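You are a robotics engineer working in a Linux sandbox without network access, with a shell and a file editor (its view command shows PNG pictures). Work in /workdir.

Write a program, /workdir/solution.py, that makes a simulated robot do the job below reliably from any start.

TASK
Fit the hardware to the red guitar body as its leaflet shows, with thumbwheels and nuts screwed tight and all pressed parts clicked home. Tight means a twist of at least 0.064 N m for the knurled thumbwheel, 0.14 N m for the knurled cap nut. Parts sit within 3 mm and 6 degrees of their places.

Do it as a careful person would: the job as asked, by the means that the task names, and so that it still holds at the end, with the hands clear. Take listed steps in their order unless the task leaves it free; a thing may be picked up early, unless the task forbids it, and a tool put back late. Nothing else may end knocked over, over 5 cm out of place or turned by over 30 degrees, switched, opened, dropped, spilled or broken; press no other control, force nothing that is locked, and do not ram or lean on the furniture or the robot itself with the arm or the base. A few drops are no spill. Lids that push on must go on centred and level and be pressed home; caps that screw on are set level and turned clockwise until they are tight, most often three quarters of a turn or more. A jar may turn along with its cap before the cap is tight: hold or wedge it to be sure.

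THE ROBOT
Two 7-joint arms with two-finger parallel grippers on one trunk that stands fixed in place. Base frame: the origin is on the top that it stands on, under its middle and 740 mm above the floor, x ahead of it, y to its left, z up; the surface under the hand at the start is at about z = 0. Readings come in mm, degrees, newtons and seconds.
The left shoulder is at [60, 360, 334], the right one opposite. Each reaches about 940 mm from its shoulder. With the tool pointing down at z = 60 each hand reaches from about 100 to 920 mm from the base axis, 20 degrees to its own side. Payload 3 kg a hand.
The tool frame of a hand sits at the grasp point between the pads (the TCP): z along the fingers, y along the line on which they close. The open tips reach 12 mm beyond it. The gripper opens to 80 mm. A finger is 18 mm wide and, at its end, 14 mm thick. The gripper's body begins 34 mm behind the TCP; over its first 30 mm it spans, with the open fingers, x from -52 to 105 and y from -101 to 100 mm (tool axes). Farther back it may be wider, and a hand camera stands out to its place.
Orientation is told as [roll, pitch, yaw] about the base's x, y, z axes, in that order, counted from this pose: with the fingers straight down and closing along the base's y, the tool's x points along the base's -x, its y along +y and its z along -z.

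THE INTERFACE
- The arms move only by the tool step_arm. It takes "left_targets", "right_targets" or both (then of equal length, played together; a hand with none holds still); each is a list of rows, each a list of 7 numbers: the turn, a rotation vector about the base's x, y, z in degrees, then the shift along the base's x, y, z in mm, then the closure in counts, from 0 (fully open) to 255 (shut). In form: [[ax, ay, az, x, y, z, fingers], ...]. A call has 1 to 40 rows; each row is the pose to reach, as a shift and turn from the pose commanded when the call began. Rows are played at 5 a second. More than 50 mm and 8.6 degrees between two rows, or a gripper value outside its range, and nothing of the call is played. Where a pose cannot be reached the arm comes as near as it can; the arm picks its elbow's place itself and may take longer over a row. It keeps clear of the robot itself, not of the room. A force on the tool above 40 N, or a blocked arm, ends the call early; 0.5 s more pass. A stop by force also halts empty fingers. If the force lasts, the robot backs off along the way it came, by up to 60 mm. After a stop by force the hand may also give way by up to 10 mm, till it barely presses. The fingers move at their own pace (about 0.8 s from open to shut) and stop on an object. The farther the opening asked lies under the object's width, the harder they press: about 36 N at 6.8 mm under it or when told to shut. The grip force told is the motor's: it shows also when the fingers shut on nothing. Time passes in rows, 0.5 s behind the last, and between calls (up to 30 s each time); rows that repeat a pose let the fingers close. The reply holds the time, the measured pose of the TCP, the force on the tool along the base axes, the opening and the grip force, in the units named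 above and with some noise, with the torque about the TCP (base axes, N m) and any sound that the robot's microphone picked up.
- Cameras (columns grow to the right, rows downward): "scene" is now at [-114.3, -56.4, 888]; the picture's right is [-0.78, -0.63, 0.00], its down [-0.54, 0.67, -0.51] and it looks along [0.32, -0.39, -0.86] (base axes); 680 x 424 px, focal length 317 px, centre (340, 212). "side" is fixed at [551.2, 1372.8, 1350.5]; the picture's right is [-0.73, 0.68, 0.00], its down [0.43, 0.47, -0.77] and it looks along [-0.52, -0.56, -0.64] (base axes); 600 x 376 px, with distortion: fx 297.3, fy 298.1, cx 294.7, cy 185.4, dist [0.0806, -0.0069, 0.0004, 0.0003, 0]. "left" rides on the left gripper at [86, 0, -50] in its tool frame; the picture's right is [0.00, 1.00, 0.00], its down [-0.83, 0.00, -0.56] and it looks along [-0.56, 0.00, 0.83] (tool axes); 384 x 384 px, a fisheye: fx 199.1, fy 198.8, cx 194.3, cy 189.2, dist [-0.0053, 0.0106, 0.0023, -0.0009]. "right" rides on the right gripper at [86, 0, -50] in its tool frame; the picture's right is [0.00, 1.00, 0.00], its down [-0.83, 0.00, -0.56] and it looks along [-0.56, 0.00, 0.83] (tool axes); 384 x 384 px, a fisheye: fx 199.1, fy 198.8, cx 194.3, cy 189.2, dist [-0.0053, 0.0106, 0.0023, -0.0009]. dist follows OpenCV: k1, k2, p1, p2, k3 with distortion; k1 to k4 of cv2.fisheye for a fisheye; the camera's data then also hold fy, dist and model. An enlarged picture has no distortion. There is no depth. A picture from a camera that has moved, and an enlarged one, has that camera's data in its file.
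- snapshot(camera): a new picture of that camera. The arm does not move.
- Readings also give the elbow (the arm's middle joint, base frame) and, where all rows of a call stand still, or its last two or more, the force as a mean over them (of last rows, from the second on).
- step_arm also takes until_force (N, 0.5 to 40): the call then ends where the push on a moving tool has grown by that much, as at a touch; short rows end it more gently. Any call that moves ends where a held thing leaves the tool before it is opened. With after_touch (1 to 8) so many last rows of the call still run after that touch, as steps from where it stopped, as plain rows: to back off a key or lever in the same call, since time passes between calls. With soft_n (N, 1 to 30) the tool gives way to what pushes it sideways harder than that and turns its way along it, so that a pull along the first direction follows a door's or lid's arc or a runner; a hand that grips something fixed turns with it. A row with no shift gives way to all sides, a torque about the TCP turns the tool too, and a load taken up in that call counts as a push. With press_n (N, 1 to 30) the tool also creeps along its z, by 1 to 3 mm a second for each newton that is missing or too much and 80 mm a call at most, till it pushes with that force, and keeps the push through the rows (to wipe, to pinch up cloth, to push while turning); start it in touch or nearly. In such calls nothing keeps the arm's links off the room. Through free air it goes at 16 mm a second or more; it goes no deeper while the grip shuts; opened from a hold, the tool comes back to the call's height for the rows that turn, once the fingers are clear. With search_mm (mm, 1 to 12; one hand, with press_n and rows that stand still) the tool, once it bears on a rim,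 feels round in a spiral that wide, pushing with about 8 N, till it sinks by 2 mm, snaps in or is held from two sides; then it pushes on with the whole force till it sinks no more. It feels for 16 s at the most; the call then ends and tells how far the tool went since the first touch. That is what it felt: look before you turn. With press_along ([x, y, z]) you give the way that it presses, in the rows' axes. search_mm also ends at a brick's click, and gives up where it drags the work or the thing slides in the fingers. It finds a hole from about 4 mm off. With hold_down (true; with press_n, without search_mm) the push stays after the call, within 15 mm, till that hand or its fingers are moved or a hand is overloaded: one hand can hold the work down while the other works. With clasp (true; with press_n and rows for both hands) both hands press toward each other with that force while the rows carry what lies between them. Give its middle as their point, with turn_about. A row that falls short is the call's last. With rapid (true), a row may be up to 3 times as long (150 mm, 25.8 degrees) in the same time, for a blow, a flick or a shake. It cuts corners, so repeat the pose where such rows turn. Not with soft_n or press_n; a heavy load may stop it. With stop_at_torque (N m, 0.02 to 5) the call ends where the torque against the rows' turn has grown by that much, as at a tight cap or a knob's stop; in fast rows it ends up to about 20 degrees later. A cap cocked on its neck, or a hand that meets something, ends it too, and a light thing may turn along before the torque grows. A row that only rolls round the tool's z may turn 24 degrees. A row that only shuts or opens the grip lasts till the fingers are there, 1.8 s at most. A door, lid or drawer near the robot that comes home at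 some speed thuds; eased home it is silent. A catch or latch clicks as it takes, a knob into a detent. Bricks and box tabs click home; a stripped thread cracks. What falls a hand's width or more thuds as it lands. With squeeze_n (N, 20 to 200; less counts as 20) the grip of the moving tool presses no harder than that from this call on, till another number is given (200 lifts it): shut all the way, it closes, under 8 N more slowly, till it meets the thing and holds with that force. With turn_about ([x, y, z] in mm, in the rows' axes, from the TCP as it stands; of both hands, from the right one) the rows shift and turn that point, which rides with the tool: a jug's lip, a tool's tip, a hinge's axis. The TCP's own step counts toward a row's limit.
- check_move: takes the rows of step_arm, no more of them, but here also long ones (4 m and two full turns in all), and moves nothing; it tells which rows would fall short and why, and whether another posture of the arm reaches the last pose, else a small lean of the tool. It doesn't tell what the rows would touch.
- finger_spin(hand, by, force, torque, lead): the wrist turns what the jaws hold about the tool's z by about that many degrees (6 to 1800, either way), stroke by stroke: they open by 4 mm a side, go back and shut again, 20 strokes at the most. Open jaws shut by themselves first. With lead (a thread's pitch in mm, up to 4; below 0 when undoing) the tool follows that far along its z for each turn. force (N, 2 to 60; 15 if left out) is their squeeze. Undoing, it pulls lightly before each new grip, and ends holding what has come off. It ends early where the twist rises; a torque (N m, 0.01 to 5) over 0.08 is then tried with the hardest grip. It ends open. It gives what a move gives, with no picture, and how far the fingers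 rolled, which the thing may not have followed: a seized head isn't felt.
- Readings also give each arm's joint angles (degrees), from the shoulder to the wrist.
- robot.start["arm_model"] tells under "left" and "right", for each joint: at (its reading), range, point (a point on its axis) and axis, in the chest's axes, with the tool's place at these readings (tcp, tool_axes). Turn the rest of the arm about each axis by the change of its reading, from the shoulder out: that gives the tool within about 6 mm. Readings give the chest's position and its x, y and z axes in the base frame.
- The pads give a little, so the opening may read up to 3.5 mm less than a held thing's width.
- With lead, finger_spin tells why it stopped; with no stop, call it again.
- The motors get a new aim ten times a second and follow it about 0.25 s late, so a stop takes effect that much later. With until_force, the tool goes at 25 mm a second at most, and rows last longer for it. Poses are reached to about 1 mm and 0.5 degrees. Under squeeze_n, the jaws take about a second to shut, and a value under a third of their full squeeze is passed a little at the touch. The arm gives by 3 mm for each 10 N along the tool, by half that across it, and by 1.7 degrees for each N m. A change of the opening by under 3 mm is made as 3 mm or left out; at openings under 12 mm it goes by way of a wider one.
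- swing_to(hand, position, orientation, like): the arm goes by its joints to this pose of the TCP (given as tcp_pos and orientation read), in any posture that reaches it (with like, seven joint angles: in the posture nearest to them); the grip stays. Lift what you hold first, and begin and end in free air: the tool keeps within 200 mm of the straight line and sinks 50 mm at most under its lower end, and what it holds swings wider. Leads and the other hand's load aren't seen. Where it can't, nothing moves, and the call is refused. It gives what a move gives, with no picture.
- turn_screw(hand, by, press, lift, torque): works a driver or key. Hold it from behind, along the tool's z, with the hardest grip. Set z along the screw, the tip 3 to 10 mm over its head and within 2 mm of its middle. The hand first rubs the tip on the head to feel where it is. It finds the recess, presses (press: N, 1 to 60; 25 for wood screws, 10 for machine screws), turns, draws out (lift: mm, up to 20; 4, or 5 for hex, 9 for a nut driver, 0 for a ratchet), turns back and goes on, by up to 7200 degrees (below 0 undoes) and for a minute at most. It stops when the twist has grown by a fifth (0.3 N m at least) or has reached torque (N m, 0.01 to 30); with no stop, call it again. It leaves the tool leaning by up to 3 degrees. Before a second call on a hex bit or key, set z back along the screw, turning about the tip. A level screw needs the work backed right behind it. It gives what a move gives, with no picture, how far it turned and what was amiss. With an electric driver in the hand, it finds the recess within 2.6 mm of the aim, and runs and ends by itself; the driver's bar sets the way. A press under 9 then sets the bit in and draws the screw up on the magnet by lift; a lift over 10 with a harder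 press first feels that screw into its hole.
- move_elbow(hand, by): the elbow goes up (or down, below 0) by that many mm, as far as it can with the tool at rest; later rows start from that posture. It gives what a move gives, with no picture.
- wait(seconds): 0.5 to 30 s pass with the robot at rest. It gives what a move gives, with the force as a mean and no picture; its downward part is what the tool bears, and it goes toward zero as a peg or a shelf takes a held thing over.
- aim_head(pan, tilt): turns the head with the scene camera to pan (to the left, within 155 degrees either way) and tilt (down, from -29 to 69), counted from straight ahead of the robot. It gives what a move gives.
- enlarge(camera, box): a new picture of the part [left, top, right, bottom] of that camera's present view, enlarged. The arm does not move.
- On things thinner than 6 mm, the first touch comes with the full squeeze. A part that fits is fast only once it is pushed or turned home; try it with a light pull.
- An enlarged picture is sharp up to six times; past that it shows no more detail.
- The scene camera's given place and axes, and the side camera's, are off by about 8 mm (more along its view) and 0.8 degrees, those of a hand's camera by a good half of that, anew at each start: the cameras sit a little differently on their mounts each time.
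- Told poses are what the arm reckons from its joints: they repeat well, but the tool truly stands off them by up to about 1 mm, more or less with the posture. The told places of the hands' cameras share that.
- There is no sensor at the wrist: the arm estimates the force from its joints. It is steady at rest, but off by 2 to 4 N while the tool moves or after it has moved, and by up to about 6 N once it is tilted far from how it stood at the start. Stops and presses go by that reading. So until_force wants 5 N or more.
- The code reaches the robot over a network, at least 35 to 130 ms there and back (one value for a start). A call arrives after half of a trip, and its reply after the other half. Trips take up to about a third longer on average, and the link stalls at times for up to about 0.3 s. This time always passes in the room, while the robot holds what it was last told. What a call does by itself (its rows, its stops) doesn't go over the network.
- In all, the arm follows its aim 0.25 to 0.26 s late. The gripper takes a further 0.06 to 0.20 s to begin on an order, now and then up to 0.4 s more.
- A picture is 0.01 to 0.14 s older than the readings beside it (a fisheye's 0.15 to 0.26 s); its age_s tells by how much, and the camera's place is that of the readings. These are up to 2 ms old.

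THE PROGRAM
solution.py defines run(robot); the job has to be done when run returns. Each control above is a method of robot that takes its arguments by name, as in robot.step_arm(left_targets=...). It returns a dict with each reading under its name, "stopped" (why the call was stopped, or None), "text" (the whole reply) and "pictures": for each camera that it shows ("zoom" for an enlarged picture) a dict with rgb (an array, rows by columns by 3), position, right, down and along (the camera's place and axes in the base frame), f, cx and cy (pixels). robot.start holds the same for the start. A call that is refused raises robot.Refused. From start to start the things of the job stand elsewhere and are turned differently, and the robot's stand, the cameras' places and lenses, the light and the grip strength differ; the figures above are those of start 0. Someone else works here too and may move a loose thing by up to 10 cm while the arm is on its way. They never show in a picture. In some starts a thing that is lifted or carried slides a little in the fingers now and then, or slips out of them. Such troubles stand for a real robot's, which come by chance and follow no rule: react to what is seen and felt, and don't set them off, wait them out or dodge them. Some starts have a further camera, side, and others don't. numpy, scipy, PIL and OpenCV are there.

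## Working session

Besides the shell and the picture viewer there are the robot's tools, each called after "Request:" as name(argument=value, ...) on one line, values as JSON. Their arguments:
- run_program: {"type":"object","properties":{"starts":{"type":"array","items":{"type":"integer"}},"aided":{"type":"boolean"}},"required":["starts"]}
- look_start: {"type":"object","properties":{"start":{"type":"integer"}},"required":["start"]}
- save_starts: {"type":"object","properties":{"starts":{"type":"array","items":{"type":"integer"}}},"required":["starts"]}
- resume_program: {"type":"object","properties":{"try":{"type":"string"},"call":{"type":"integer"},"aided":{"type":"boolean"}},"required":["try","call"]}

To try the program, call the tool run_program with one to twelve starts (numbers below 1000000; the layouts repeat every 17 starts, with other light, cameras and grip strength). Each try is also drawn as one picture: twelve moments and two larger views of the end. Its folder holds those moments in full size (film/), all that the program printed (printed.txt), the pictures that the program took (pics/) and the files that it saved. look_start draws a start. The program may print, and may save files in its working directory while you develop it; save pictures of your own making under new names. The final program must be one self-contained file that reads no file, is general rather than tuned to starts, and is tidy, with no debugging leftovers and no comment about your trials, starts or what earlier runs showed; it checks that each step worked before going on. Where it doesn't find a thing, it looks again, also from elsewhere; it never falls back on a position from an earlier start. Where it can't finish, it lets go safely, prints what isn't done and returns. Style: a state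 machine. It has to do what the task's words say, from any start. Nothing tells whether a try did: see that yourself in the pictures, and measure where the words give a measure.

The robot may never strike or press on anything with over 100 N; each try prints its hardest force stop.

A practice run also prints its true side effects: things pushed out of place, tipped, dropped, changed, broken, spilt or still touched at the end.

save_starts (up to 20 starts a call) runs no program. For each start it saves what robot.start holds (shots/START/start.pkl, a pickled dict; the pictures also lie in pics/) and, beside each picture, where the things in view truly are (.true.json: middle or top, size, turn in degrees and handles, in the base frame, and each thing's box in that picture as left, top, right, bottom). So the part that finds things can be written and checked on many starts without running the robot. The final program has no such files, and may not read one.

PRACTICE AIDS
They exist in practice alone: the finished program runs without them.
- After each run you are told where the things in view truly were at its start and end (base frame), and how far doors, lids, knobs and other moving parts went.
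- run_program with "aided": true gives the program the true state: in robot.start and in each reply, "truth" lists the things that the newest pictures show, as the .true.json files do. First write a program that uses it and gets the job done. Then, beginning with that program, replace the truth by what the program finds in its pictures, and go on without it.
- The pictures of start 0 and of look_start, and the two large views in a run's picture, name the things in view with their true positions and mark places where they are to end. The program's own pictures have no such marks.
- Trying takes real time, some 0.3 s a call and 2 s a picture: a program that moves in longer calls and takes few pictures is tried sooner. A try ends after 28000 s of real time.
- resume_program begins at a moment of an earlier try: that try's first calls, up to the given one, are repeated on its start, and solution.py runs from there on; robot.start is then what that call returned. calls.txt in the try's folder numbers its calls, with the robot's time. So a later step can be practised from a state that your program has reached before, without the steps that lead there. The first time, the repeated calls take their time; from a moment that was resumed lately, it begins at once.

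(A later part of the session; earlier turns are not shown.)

Request:
run_program(starts=[53,54,55,56,57,58,59,61,62,64,65,66])

```text
start 53: the program ran to its end; ended at 1747 s after 1012 calls; force stops 0; side effects: none; picture: runs/035_start53/film.png
truly, at the start (base frame, mm): gold pickup middle [203.0, 67.0, 10.0], turned 9.0 degrees; black pickup middle [144.0, -94.0, 10.0], turned 173.0 degrees; preamp battery middle [132.0, 50.0, 9.0], turned -137.0 degrees; guitar bridge middle [116.0, -474.0, 8.0], turned 150.0 degrees; gold tailpiece middle [304.0, -390.0, 7.0], turned 97.0 degrees; cream pickup ring middle [386.0, 212.0, 18.0], turned -88.0 degrees; cream pickup ring middle [389.0, 128.0, 18.0], turned -88.0 degrees; white pickguard middle [484.0, 176.0, 16.0], turned -88.0 degrees; four-pot control panel middle [321.0, -540.0, 15.0], turned -178.0 degrees; black control knob middle [222.0, -303.0, 9.0], turned 152.0 degrees; black control knob middle [565.0, -516.0, 9.0], turned -4.0 degrees; black control knob middle [505.0, -306.0, 9.0], turned 44.0 degrees; black control knob middle [556.0, -463.0, 9.0], turned 38.0 degrees; toggle switch middle [115.0, -248.0, 19.0], turned -108.0 degrees; gold output jack middle [256.0, -444.0, 13.0], turned -15.0 degrees; knurled thumbwheel middle [399.0, -417.0, 4.0], turned 13.0 degrees
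truly, at the end (base frame, mm): 
done 0/20, setbacks 4, 1747 s, real 2470, cpu 241

start 54: the program ran to its end; ended at 1349 s after 734 calls; force stops 4, the hardest at 40 N; side effects: none; picture: runs/035_start54/film.png
truly, at the start (base frame, mm): gold pickup middle [246.0, 20.0, 10.0], turned -166.0 degrees; black pickup middle [201.0, -203.0, 10.0], turned -35.0 degrees; preamp battery middle [184.0, -397.0, 9.0], turned -84.0 degrees; guitar bridge middle [266.0, -704.0, 8.0], turned -83.0 degrees; gold tailpiece middle [156.0, -602.0, 7.0], turned -12.0 degrees; cream pickup ring middle [363.0, 16.0, 18.0], turned -77.0 degrees; cream pickup ring middle [382.0, -66.0, 18.0], turned -77.0 degrees; white pickguard middle [466.0, -2.0, 16.0], turned -77.0 degrees; four-pot control panel middle [320.0, -760.0, 15.0], turned 0.0 degrees; black control knob middle [549.0, -700.0, 9.0], turned -26.0 degrees; black control knob middle [626.0, -763.0, 9.0], turned -6.0 degrees; black control knob middle [592.0, -664.0, 9.0], turned 174.0 degrees; black control knob middle [343.0, -806.0, 9.0], turned 12.0 degrees; toggle switch middle [532.0, -632.0, 19.0], turned 19.0 degrees; orange switch cap middle [471.0, -774.0, 31.0], turned -84.0 degrees; gold output jack middle [361.0, -605.0, 13.0], turned 59.0 degrees
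truly, at the end (base frame, mm): gold pickup middle [246.0, 20.0, 10.0], turned -166.0 degrees; black pickup middle [168.0, -53.0, 10.0], turned -61.0 degrees; preamp battery middle [319.0, -681.0, 9.0], turned -30.0 degrees; guitar bridge middle [216.0, -652.0, 8.0], turned -120.0 degrees; gold tailpiece middle [380.0, -487.0, 57.0], turned -90.0 degrees; cream pickup ring middle [363.0, 16.0, 18.0], turned -77.0 degrees; cream pickup ring middle [382.0, -66.0, 18.0], turned -77.0 degrees; white pickguard middle [466.0, -2.0, 16.0], turned -77.0 degrees; four-pot control panel middle [320.0, -760.0, 15.0], turned 0.0 degrees; black control knob middle [549.0, -700.0, 9.0], turned -26.0 degrees; black control knob middle [626.0, -763.0, 9.0], turned -6.0 degrees; black control knob middle [592.0, -664.0, 9.0], turned 174.0 degrees; black control knob middle [185.0, -710.0, 9.0], turned 101.0 degrees; toggle switch middle [532.0, -632.0, 19.0], turned 19.0 degrees; orange switch cap middle [471.0, -774.0, 31.0], turned -84.0 degrees; gold output jack middle [361.0, -605.0, 13.0], turned 59.0 degrees
done 3/20, setbacks 3, 1349 s, real 2021, cpu 137

start 55: the program ran to its end; ended at 1819 s after 1001 calls; force stops 3, the hardest at 43 N; side effects: none; picture: runs/035_start55/film.png
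truly, at the start (base frame, mm): gold pickup middle [45.0, -220.0, 10.0], turned -35.0 degrees; black pickup middle [147.0, -233.0, 10.0], turned -7.0 degrees; preamp battery middle [312.0, 6.0, 9.0], turned 164.0 degrees; guitar bridge middle [367.0, -692.0, 8.0], turned 179.0 degrees; gold tailpiece middle [216.0, -760.0, 7.0], turned -99.0 degrees; cream pickup ring middle [343.0, -102.0, 18.0], turned -75.0 degrees; cream pickup ring middle [366.0, -183.0, 18.0], turned -75.0 degrees; white pickguard middle [446.0, -115.0, 16.0], turned -75.0 degrees; four-pot control panel middle [192.0, -823.0, 15.0], turned 180.0 degrees; black control knob middle [454.0, -406.0, 9.0], turned 51.0 degrees; black control knob middle [363.0, -829.0, 9.0], turned -87.0 degrees; black control knob middle [492.0, -721.0, 9.0], turned -35.0 degrees; black control knob middle [323.0, -707.0, 9.0], turned -7.0 degrees; toggle switch middle [108.0, -518.0, 19.0], turned 127.0 degrees; gold output jack middle [224.0, -663.0, 13.0], turned -100.0 degrees; knurled thumbwheel middle [65.0, -589.0, 4.0], turned -127.0 degrees
truly, at the end (base frame, mm): gold pickup middle [165.0, -11.0, 10.0], turned -151.0 degrees; black pickup middle [571.0, -777.0, 10.0], turned 91.0 degrees; preamp battery middle [312.0, 6.0, 9.0], turned 164.0 degrees; guitar bridge middle [367.0, -692.0, 8.0], turned 179.0 degrees; gold tailpiece middle [330.0, -537.0, 57.0], turned 90.0 degrees; cream pickup ring middle [342.0, -100.0, 18.0], turned -73.0 degrees; cream pickup ring middle [366.0, -181.0, 18.0], turned -74.0 degrees; white pickguard middle [446.0, -111.0, 16.0], turned -74.0 degrees; four-pot control panel middle [192.0, -823.0, 15.0], turned 180.0 degrees; black control knob middle [255.0, -732.0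, 9.0], turned -48.0 degrees; black control knob middle [363.0, -829.0, 9.0], turned -87.0 degrees; black control knob middle [492.0, -721.0, 9.0], turned -35.0 degrees; black control knob middle [323.0, -707.0, 9.0], turned -7.0 degrees; toggle switch middle [165.0, -688.0, 19.0], turned 157.0 degrees; orange switch cap middle [423.0, -754.0, 31.0], turned -97.0 degrees; gold output jack middle [224.0, -663.0, 13.0], turned -100.0 degrees
done 3/20, setbacks 9, 1819 s, real 2553, cpu 178

start 56: the program ran to its end; ended at 1729 s after 1236 calls; force stops 0; side effects: none; picture: runs/035_start56/film.png
truly, at the start (base frame, mm): gold pickup middle [153.0, 92.0, 10.0], turned -156.0 degrees; black pickup middle [403.0, 199.0, 10.0], turned -14.0 degrees; preamp battery middle [177.0, -64.0, 9.0], turned 112.0 degrees; guitar bridge middle [213.0, -434.0, 8.0], turned 180.0 degrees; gold tailpiece middle [186.0, -603.0, 7.0], turned 102.0 degrees; cream pickup ring middle [345.0, 48.0, 18.0], turned -99.0 degrees; cream pickup ring middle [332.0, -35.0, 18.0], turned -99.0 degrees; white pickguard middle [434.0, -7.0, 16.0], turned -99.0 degrees; four-pot control panel middle [298.0, -666.0, 15.0], turned 5.0 degrees; black control knob middle [505.0, -578.0, 9.0], turned 64.0 degrees; black control knob middle [255.0, -477.0, 9.0], turned -66.0 degrees; black control knob middle [346.0, -564.0, 9.0], turned -165.0 degrees; black control knob middle [313.0, -519.0, 9.0], turned -145.0 degrees; toggle switch middle [599.0, -600.0, 19.0], turned -151.0 degrees; orange switch cap middle [449.0, -626.0, 31.0], turned -89.0 degrees; gold output jack middle [537.0, -682.0, 13.0], turned -108.0 degrees
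truly, at the end (base frame, mm): gold pickup middle [153.0, 92.0, 10.0], turned -156.0 degrees; black pickup middle [403.0, 199.0, 10.0], turned -14.0 degrees; preamp battery middle [177.0, -64.0, 9.0], turned 112.0 degrees; guitar bridge middle [247.0, 122.0, 8.0], turned -59.0 degrees; gold tailpiece middle [381.0, -387.0, 57.0], turned 90.0 degrees; cream pickup ring middle [345.0, 48.0, 18.0], turned -99.0 degrees; cream pickup ring middle [332.0, -35.0, 18.0], turned -99.0 degrees; white pickguard middle [434.0, -7.0, 16.0], turned -99.0 degrees; four-pot control panel middle [298.0, -666.0, 15.0], turned 5.0 degrees; black control knob middle [505.0, -578.0, 9.0], turned 64.0 degrees; toggle switch middle [599.0, -600.0, 19.0], turned -151.0 degrees; orange switch cap middle [449.0, -626.0, 31.0], turned -89.0 degrees; gold output jack middle [537.0, -682.0, 13.0], turned -108.0 degrees; knurled thumbwheel middle [561.0, 47.0, 4.0], turned 128.0 degrees; knurled cap nut middle [516.0, 107.0, 8.0], turned -8.0 degrees; knurled cap nut middle [636.0, 34.0, 8.0], turned -131.0 degrees
done 2/20, setbacks 24, 1729 s, real 2386, cpu 111

start 57: the program did not end by itself; ended at 239 s after 163 calls; force stops 0; side effects: none; picture: runs/035_start57/film.png
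truly, at the start (base frame, mm): gold pickup middle [160.0, -240.0, 10.0], turned 12.0 degrees; black pickup middle [106.0, -115.0, 10.0], turned -39.0 degrees; preamp battery middle [180.0, 88.0, 9.0], turned -23.0 degrees; guitar bridge middle [237.0, -523.0, 8.0], turned 146.0 degrees; gold tailpiece middle [670.0, -636.0, 7.0], turned -20.0 degrees; cream pickup ring middle [435.0, 95.0, 18.0], turned -80.0 degrees; cream pickup ring middle [449.0, 12.0, 18.0], turned -80.0 degrees; white pickguard middle [536.0, 72.0, 16.0], turned -80.0 degrees; four-pot control panel middle [80.0, -591.0, 15.0], turned 171.0 degrees; black control knob middle [511.0, -666.0, 9.0], turned 134.0 degrees; black control knob middle [442.0, -501.0, 9.0], turned -86.0 degrees; black control knob middle [656.0, -528.0, 9.0], turned 133.0 degrees; black control knob middle [403.0, -581.0, 9.0], turned -104.0 degrees; toggle switch middle [315.0, -593.0, 19.0], turned 61.0 degrees; orange switch cap middle [457.0, -655.0, 31.0], turned -90.0 degrees; gold output jack middle [306.0, -682.0, 13.0], turned 164.0 degrees
truly, at the end (base frame, mm): gold pickup middle [160.0, -240.0, 10.0], turned 12.0 degrees; black pickup middle [106.0, -115.0, 10.0], turned -39.0 degrees; preamp battery middle [180.0, 88.0, 9.0], turned -23.0 degrees; guitar bridge middle [237.0, -523.0, 8.0], turned 146.0 degrees; gold tailpiece middle [291.0, 4.0, 7.0], turned 120.0 degrees; cream pickup ring middle [435.0, 95.0, 18.0], turned -80.0 degrees; cream pickup ring middle [449.0, 12.0, 18.0], turned -80.0 degrees; white pickguard middle [536.0, 72.0, 16.0], turned -80.0 degrees; four-pot control panel middle [80.0, -591.0, 15.0], turned 171.0 degrees; black control knob middle [511.0, -666.0, 9.0],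 turned 134.0 degrees; black control knob middle [442.0, -501.0, 9.0], turned -86.0 degrees; black control knob middle [656.0, -528.0, 9.0], turned 133.0 degrees; black control knob middle [403.0, -581.0, 9.0], turned -104.0 degrees; toggle switch middle [315.0, -593.0, 19.0], turned 61.0 degrees; orange switch cap middle [457.0, -655.0, 31.0], turned -90.0 degrees; gold output jack middle [306.0, -682.0, 13.0], turned 164.0 degrees

start 58: the program ran to its end; ended at 1763 s after 939 calls; force stops 0; side effects: none; picture: runs/035_start58/film.png
truly, at the start (base frame, mm): gold pickup middle [192.0, 50.0, 10.0], turned -114.0 degrees; black pickup middle [166.0, -208.0, 10.0], turned -50.0 degrees; preamp battery middle [306.0, -136.0, 9.0], turned 23.0 degrees; guitar bridge middle [197.0, -422.0, 8.0], turned -22.0 degrees; gold tailpiece middle [126.0, -620.0, 7.0], turned -163.0 degrees; cream pickup ring middle [446.0, 28.0, 18.0], turned -110.0 degrees; cream pickup ring middle [417.0, -51.0, 18.0], turned -110.0 degrees; white pickguard middle [523.0, -42.0, 16.0], turned -110.0 degrees; four-pot control panel middle [315.0, -748.0, 15.0], turned 3.0 degrees; black control knob middle [327.0, -582.0, 9.0], turned -94.0 degrees; black control knob middle [463.0, -575.0, 9.0], turned 75.0 degrees; black control knob middle [575.0, -690.0, 9.0], turned -67.0 degrees; black control knob middle [613.0, -736.0, 9.0], turned -123.0 degrees; toggle switch middle [678.0, -762.0, 19.0], turned 127.0 degrees; gold output jack middle [367.0, -644.0, 13.0], turned -80.0 degrees; knurled thumbwheel middle [184.0, -776.0, 4.0], turned -46.0 degrees
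truly, at the end (base frame, mm): gold pickup middle [192.0, 50.0, 10.0], turned -114.0 degrees; black pickup middle [305.0, -68.0, 10.0], turned -60.0 degrees; preamp battery middle [306.0, -136.0, 9.0], turned 23.0 degrees; guitar bridge middle [216.0, -70.0, 8.0], turned 119.0 degrees; gold tailpiece middle [381.0, -487.0, 57.0], turned -90.0 degrees; cream pickup ring middle [446.0, 28.0, 18.0], turned -110.0 degrees; cream pickup ring middle [417.0, -51.0, 18.0], turned -110.0 degrees; white pickguard middle [523.0, -42.0, 16.0], turned -110.0 degrees; four-pot control panel middle [315.0, -748.0, 15.0], turned 3.0 degrees; black control knob middle [215.0, -698.0, 9.0], turned -94.0 degrees; black control knob middle [305.0, -666.0, 9.0], turned 105.0 degrees; black control knob middle [575.0, -690.0, 9.0], turned -67.0 degrees; black control knob middle [613.0, -736.0, 9.0], turned -123.0 degrees; toggle switch middle [545.0, -757.0, 19.0], turned 41.0 degrees; orange switch cap middle [465.0, -738.0, 31.0], turned -87.0 degrees; gold output jack middle [367.0, -644.0, 13.0], turned -80.0 degrees
done 3/20, setbacks 2, 1763 s, real 2491, cpu 231

start 59: the program ran to its end; ended at 1719 s after 1131 calls; force stops 1, the hardest at 40 N; side effects: none; picture: runs/035_start59/film.png
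truly, at the start (base frame, mm): gold pickup middle [233.0, 151.0, 10.0], turned 17.0 degrees; black pickup middle [143.0, 86.0, 10.0], turned -49.0 degrees; preamp battery middle [183.0, -48.0, 9.0], turned 81.0 degrees; guitar bridge middle [360.0, -530.0, 8.0], turned -175.0 degrees; gold tailpiece middle [194.0, -227.0, 7.0], turned -123.0 degrees; cream pickup ring middle [401.0, 97.0, 18.0], turned -121.0 degrees; cream pickup ring middle [357.0, 25.0, 18.0], turned -121.0 degrees; white pickguard middle [462.0, 13.0, 16.0], turned -121.0 degrees; four-pot control panel middle [203.0, -631.0, 15.0], turned 52.0 degrees; black control knob middle [142.0, -458.0, 9.0], turned -11.0 degrees; black control knob middle [504.0, -477.0, 9.0], turned -42.0 degrees; black control knob middle [242.0, -471.0, 9.0], turned -40.0 degrees; black control knob middle [674.0, -535.0, 9.0], turned -49.0 degrees; toggle switch middle [524.0, -266.0, 19.0], turned 132.0 degrees; gold output jack middle [661.0, -666.0, 13.0], turned -95.0 degrees; knurled cap nut middle [582.0, 43.0, 8.0], turned -86.0 degrees
truly, at the end (base frame, mm): gold pickup middle [233.0, 151.0, 10.0], turned 17.0 degrees; black pickup middle [143.0, 86.0, 10.0], turned -49.0 degrees; preamp battery middle [183.0, -48.0, 9.0], turned 81.0 degrees; guitar bridge middle [360.0, -530.0, 8.0], turned -175.0 degrees; gold tailpiece middle [380.0, -387.0, 57.0], turned -90.0 degrees; cream pickup ring middle [401.0, 97.0, 18.0], turned -121.0 degrees; cream pickup ring middle [357.0, 25.0, 18.0], turned -121.0 degrees; white pickguard middle [462.0, 13.0, 16.0], turned -121.0 degrees; four-pot control panel middle [203.0, -631.0, 15.0], turned 52.0 degrees; black control knob middle [305.0, -582.0, 9.0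], turned -15.0 degrees; black control knob middle [590.0, 123.0, 9.0], turned -41.0 degrees; black control knob middle [321.0, 154.0, 9.0], turned 19.0 degrees; black control knob middle [590.0, -656.0, 9.0], turned -163.0 degrees; toggle switch middle [530.0, -626.0, 19.0], turned 71.0 degrees; orange switch cap middle [422.0, -608.0, 31.0], turned -90.0 degrees; gold output jack middle [319.0, -642.0, 13.0], turned 175.0 degrees
done 2/20, setbacks 24, 1718 s, real 2444, cpu 80

start 61: the program ran to its end; ended at 1733 s after 1101 calls; force stops 2, the hardest at 40 N; side effects: none; picture: runs/035_start61/film.png
truly, at the start (base frame, mm): gold pickup middle [112.0, 189.0, 10.0], turned 87.0 degrees; black pickup middle [153.0, 22.0, 10.0], turned -112.0 degrees; preamp battery middle [425.0, -86.0, 9.0], turned -102.0 degrees; guitar bridge middle [189.0, -396.0, 8.0], turned 27.0 degrees; gold tailpiece middle [210.0, -244.0, 7.0], turned 51.0 degrees; cream pickup ring middle [380.0, 129.0, 18.0], turned -109.0 degrees; cream pickup ring middle [353.0, 49.0, 18.0], turned -109.0 degrees; white pickguard middle [458.0, 61.0, 16.0], turned -109.0 degrees; four-pot control panel middle [238.0, -659.0, 15.0], turned 1.0 degrees; black control knob middle [579.0, -536.0, 9.0], turned -90.0 degrees; black control knob middle [250.0, -474.0, 9.0], turned -105.0 degrees; black control knob middle [514.0, -461.0, 9.0], turned -99.0 degrees; black control knob middle [191.0, -607.0, 9.0], turned 40.0 degrees; toggle switch middle [525.0, -594.0, 19.0], turned 11.0 degrees; orange switch cap middle [442.0, -636.0, 31.0], turned -93.0 degrees; gold output jack middle [367.0, -589.0, 13.0], turned -81.0 degrees
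truly, at the end (base frame, mm): gold pickup middle [287.0, 153.0, 10.0], turned 60.0 degrees; black pickup middle [153.0, 22.0, 10.0], turned -112.0 degrees; preamp battery middle [334.0, -43.0, 9.0], turned 60.0 degrees; guitar bridge middle [139.0, -57.0, 8.0], turned 90.0 degrees; gold tailpiece middle [380.0, -386.0, 57.0], turned 90.0 degrees; cream pickup ring middle [380.0, 129.0, 18.0], turned -109.0 degrees; cream pickup ring middle [353.0, 49.0, 18.0], turned -109.0 degrees; white pickguard middle [458.0, 61.0, 16.0], turned -109.0 degrees; four-pot control panel middle [238.0, -659.0, 15.0], turned 1.0 degrees; black control knob middle [558.0, -657.0, 9.0], turned 150.0 degrees; black control knob middle [228.0, -72.0, 9.0], turned 45.0 degrees; black control knob middle [304.0, -582.0, 9.0], turned -100.0 degrees; black control knob middle [191.0, -607.0, 9.0], turned 40.0 degrees; toggle switch middle [525.0, -594.0, 19.0], turned 11.0 degrees; orange switch cap middle [442.0, -636.0, 31.0], turned -93.0 degrees; gold output jack middle [367.0, -589.0, 13.0], turned -81.0 degrees
done 2/20, setbacks 11, 1733 s, real 2571, cpu 162

start 62: the program ran to its end; ended at 688 s after 444 calls; force stops 0; side effects: none; picture: runs/035_start62/film.png
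truly, at the start (base frame, mm): gold pickup middle [417.0, 356.0, 10.0], turned 179.0 degrees; black pickup middle [159.0, 250.0, 10.0], turned -73.0 degrees; preamp battery middle [217.0, -4.0, 9.0], turned -106.0 degrees; guitar bridge middle [187.0, -94.0, 8.0], turned -89.0 degrees; gold tailpiece middle [100.0, -187.0, 7.0], turned 45.0 degrees; cream pickup ring middle [334.0, 241.0, 18.0], turned -92.0 degrees; cream pickup ring middle [331.0, 157.0, 18.0], turned -92.0 degrees; white pickguard middle [429.0, 198.0, 16.0], turned -92.0 degrees; four-pot control panel middle [312.0, -403.0, 15.0], turned 171.0 degrees; black control knob middle [526.0, -263.0, 9.0], turned 43.0 degrees; black control knob middle [514.0, -52.0, 9.0], turned -101.0 degrees; black control knob middle [230.0, -483.0, 9.0], turned -132.0 degrees; black control knob middle [410.0, -313.0, 9.0], turned -47.0 degrees; toggle switch middle [320.0, -328.0, 19.0], turned 20.0 degrees; orange switch cap middle [483.0, -467.0, 31.0], turned -83.0 degrees; gold output jack middle [568.0, -400.0, 13.0], turned 58.0 degrees
truly, at the end (base frame, mm): gold pickup middle [351.0, 338.0, 10.0], turned -120.0 degrees; black pickup middle [636.0, -368.0, 10.0], turned -121.0 degrees; preamp battery middle [217.0, -4.0, 9.0], turned -106.0 degrees; guitar bridge middle [217.0, 157.0, 8.0], turned -90.0 degrees; gold tailpiece middle [155.0, 66.0, 7.0], turned 150.0 degrees; cream pickup ring middle [334.0, 241.0, 18.0], turned -92.0 degrees; cream pickup ring middle [331.0, 157.0, 18.0], turned -92.0 degrees; white pickguard middle [429.0, 198.0, 16.0], turned -92.0 degrees; four-pot control panel middle [354.0, -410.0, 15.0], turned 171.0 degrees; black control knob middle [526.0, -263.0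, 9.0], turned 43.0 degrees; black control knob middle [514.0, -52.0, 9.0], turned -101.0 degrees; black control knob middle [230.0, -483.0, 9.0], turned -132.0 degrees; black control knob middle [410.0, -313.0, 9.0], turned -47.0 degrees; toggle switch middle [320.0, -328.0, 19.0], turned 20.0 degrees; orange switch cap middle [483.0, -467.0, 31.0], turned -83.0 degrees; gold output jack middle [568.0, -400.0, 13.0], turned 58.0 degrees
done 0/20, setbacks 40, 688 s, real 1189, cpu 68

start 64: the program ran to its end; ended at 1081 s after 564 calls; force stops 1, the hardest at 40 N; side effects: none; picture: runs/035_start64/film.png
truly, at the start (base frame, mm): gold pickup middle [266.0, -86.0, 10.0], turned 67.0 degrees; black pickup middle [226.0, -176.0, 10.0], turned -2.0 degrees; preamp battery middle [344.0, -276.0, 9.0], turned -51.0 degrees; guitar bridge middle [142.0, -544.0, 8.0], turned -34.0 degrees; gold tailpiece middle [197.0, -780.0, 7.0], turned -101.0 degrees; cream pickup ring middle [466.0, -86.0, 18.0], turned -83.0 degrees; cream pickup ring middle [477.0, -169.0, 18.0], turned -83.0 degrees; white pickguard middle [566.0, -114.0, 16.0], turned -83.0 degrees; four-pot control panel middle [215.0, -874.0, 15.0], turned 176.0 degrees; black control knob middle [301.0, -708.0, 9.0], turned -147.0 degrees; black control knob middle [614.0, -730.0, 9.0], turned -30.0 degrees; black control knob middle [562.0, -825.0, 9.0], turned -117.0 degrees; black control knob middle [410.0, -751.0, 9.0], turned -109.0 degrees; toggle switch middle [361.0, -723.0, 19.0], turned 101.0 degrees; gold output jack middle [623.0, -781.0, 13.0], turned 134.0 degrees; knurled thumbwheel middle [76.0, -685.0, 4.0], turned 123.0 degrees
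truly, at the end (base frame, mm): gold pickup middle [266.0, -86.0, 10.0], turned 67.0 degrees; black pickup middle [155.0, -47.0, 10.0], turned -59.0 degrees; preamp battery middle [344.0, -276.0, 9.0], turned -51.0 degrees; guitar bridge middle [351.0, -167.0, 8.0], turned 120.0 degrees; gold tailpiece middle [381.0, -587.0, 57.0], turned -90.0 degrees; cream pickup ring middle [466.0, -86.0, 18.0], turned -83.0 degrees; cream pickup ring middle [477.0, -169.0, 18.0], turned -83.0 degrees; white pickguard middle [566.0, -114.0, 16.0], turned -83.0 degrees; four-pot control panel middle [215.0, -874.0, 15.0], turned 176.0 degrees; black control knob middle [301.0, -708.0, 9.0], turned -147.0 degrees; black control knob middle [562.0, -825.0, 9.0], turned -117.0 degrees; black control knob middle [410.0, -751.0, 9.0], turned -109.0 degrees; toggle switch middle [361.0, -723.0, 19.0], turned 101.0 degrees; orange switch cap middle [482.0, -871.0, 31.0], turned -88.0 degrees; gold output jack middle [623.0, -781.0, 13.0], turned 134.0 degrees; knurled thumbwheel middle [343.0, -541.0, 57.0], turned 174.0 degrees
done 3/20, setbacks 0, 1081 s, real 1710, cpu 98

start 65: the program ran to its end; ended at 1357 s after 752 calls; force stops 4, the hardest at 44 N; side effects: none; picture: runs/035_start65/film.png
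truly, at the start (base frame, mm): gold pickup middle [165.0, -236.0, 10.0], turned -48.0 degrees; black pickup middle [191.0, -56.0, 10.0], turned 169.0 degrees; preamp battery middle [254.0, -17.0, 9.0], turned 95.0 degrees; guitar bridge middle [158.0, -463.0, 8.0], turned -23.0 degrees; gold tailpiece middle [117.0, -577.0, 7.0], turned 156.0 degrees; cream pickup ring middle [407.0, -16.0, 18.0], turned -97.0 degrees; cream pickup ring middle [397.0, -100.0, 18.0], turned -97.0 degrees; white pickguard middle [497.0, -67.0, 16.0], turned -97.0 degrees; four-pot control panel middle [229.0, -766.0, 15.0], turned 163.0 degrees; black control knob middle [522.0, -382.0, 9.0], turned 37.0 degrees; black control knob middle [284.0, -605.0, 9.0], turned -29.0 degrees; black control knob middle [214.0, -679.0, 9.0], turned 126.0 degrees; toggle switch middle [438.0, -783.0, 19.0], turned -113.0 degrees; gold output jack middle [469.0, -644.0, 13.0], turned -167.0 degrees; knurled thumbwheel middle [212.0, -572.0, 4.0], turned -37.0 degrees; knurled cap nut middle [312.0, 15.0, 8.0], turned 38.0 degrees
truly, at the end (base frame, mm): gold pickup middle [154.0, 54.0, 10.0], turned -90.0 degrees; black pickup middle [191.0, -56.0, 10.0], turned 169.0 degrees; preamp battery middle [254.0, -17.0, 9.0], turned 95.0 degrees; guitar bridge middle [109.0, -683.0, 8.0], turned -90.0 degrees; gold tailpiece middle [380.0, -487.0, 57.0], turned 90.0 degrees; cream pickup ring middle [410.0, -16.0, 18.0], turned -96.0 degrees; cream pickup ring middle [403.0, -100.0, 18.0], turned -96.0 degrees; white pickguard middle [502.0, -66.0, 16.0], turned -96.0 degrees; four-pot control panel middle [229.0, -766.0, 15.0], turned 163.0 degrees; black control knob middle [290.0, -96.0, 9.0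], turned -110.0 degrees; black control knob middle [214.0, -679.0, 9.0], turned 126.0 degrees; orange switch cap middle [369.0, -754.0, 31.0], turned -92.0 degrees; gold output jack middle [469.0, -644.0, 13.0], turned -167.0 degrees; knurled thumbwheel middle [343.0, -441.0, 57.0], turned 1.0 degrees; knurled cap nut middle [312.0, 15.0, 8.0], turned 38.0 degrees; knurled thumbwheel middle [417.0, -441.0, 57.0], turned 4.0 degrees
done 3/20, setbacks 0, 1357 s, real 2065, cpu 107

start 66: the program ran to its end; ended at 1193 s after 627 calls; force stops 2, the hardest at 89 N; side effects: none; picture: runs/035_start66/film.png
truly, at the start (base frame, mm): gold pickup middle [221.0, 4.0, 10.0], turned -28.0 degrees; black pickup middle [165.0, -194.0, 10.0], turned -134.0 degrees; preamp battery middle [194.0, -324.0, 9.0], turned 125.0 degrees; guitar bridge middle [555.0, -659.0, 8.0], turned 0.0 degrees; gold tailpiece middle [61.0, -586.0, 7.0], turned -81.0 degrees; cream pickup ring middle [387.0, 1.0, 18.0], turned -72.0 degrees; cream pickup ring middle [412.0, -79.0, 18.0], turned -72.0 degrees; white pickguard middle [490.0, -8.0, 16.0], turned -72.0 degrees; four-pot control panel middle [320.0, -760.0, 15.0], turned 0.0 degrees; black control knob middle [665.0, -804.0, 9.0], turned -87.0 degrees; black control knob middle [270.0, -570.0, 9.0], turned -73.0 degrees; black control knob middle [627.0, -686.0, 9.0], turned 48.0 degrees; toggle switch middle [370.0, -644.0, 19.0], turned -22.0 degrees; orange switch cap middle [457.0, -755.0, 31.0], turned -90.0 degrees; gold output jack middle [694.0, -738.0, 13.0], turned -94.0 degrees; knurled thumbwheel middle [540.0, -745.0, 4.0], turned -11.0 degrees
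truly, at the end (base frame, mm): gold pickup middle [221.0, 4.0, 10.0], turned -28.0 degrees; black pickup middle [140.0, -37.0, 10.0], turned -125.0 degrees; preamp battery middle [156.0, 69.0, 9.0], turned 62.0 degrees; guitar bridge middle [555.0, -659.0, 8.0], turned 0.0 degrees; gold tailpiece middle [380.0, -487.0, 57.0], turned 90.0 degrees; cream pickup ring middle [387.0, 1.0, 18.0], turned -72.0 degrees; cream pickup ring middle [412.0, -79.0, 18.0], turned -72.0 degrees; white pickguard middle [490.0, -8.0, 16.0], turned -72.0 degrees; black control knob middle [637.0, 7.0, 9.0], turned 69.0 degrees; black control knob middle [270.0, -570.0, 9.0], turned -73.0 degrees; black control knob middle [627.0, -686.0, 9.0], turned 48.0 degrees; toggle switch middle [370.0, -644.0, 19.0], turned -22.0 degrees; knurled thumbwheel middle [343.0, -441.0, 57.0], turned -19.0 degrees; knurled cap nut middle [274.0, -112.0, 8.0], turned 90.0 degrees; knurled thumbwheel middle [417.0, -441.0, 57.0], turned 111.0 degrees; knurled cap nut middle [588.0, -66.0, 8.0], turned 147.0 degrees
done 3/20, setbacks 1, 1193 s, real 1764, cpu 72
```

```bash
cd /workdir; ls; wc -l src/*.py; cat dev/sl.sh
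```

```text
dev
pics
runs
shots
solution.py
src
src_v1
src_v2
start0
    74 src/00_head.py
    98 src/10_kin.py
   150 src/20_shape.py
   193 src/25_parts.py
   110 src/30_room.py
   218 src/40_view.py
   136 src/45_search.py
   290 src/50_arm.py
   323 src/60_grasp.py
   577 src/70_job.py
  2169 total
#!/bin/bash
# short log: one line per seat
python3 - "$@" <<'P'
import sys,re
for d in sys.argv[1:]:
    print('=====',d); line=''
    for l in open('/workdir/runs/%s/log.txt'%d):
        l=l.rstrip()
        m=re.match(r'  \[(\d+) (\d+)s cpu\d+\] (\w+) ?(.*)',l)
        if m:
            n,t,s,x=m.groups()
            if s=='CHOOSE': 
                if ' ' in line and not re.search(r'SIGHT@\d+$',line): print(line); line=''
                line=line or '%s/%ss'%(n,t)
            elif s=='LOCATE': line+=' '+re.sub(r' q\[.*','',x).replace(' at ',' ').replace('. ',' ').replace('  ',' ')
            elif s=='STROKE': line+=' @%s'%n+x.replace('. ',' ').replace('.]',']').replace('  ',' ').replace('[ ','[')
            elif s in('SNAP','SCREW','RELEASE'): line+=' %s:%s'%(s[:3],x.replace(' snapped=False','').replace(' snapped=True','!'))
            elif s in('SIGHT','SEEK','SURVEY','RECOVER','SET_DOWN','NUDGE','PRESS','FINISH'): line+=' %s@%s'%(s,n)
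        elif l.startswith('      #') or l.startswith('   stock'): pass
        elif l.startswith('Step'): line+=' OK'+l[l.index('fitted')+6:] if 'fitted' in l else l
        else: line+=' <<%s>>'%l[:200]
    print(line)
P
```

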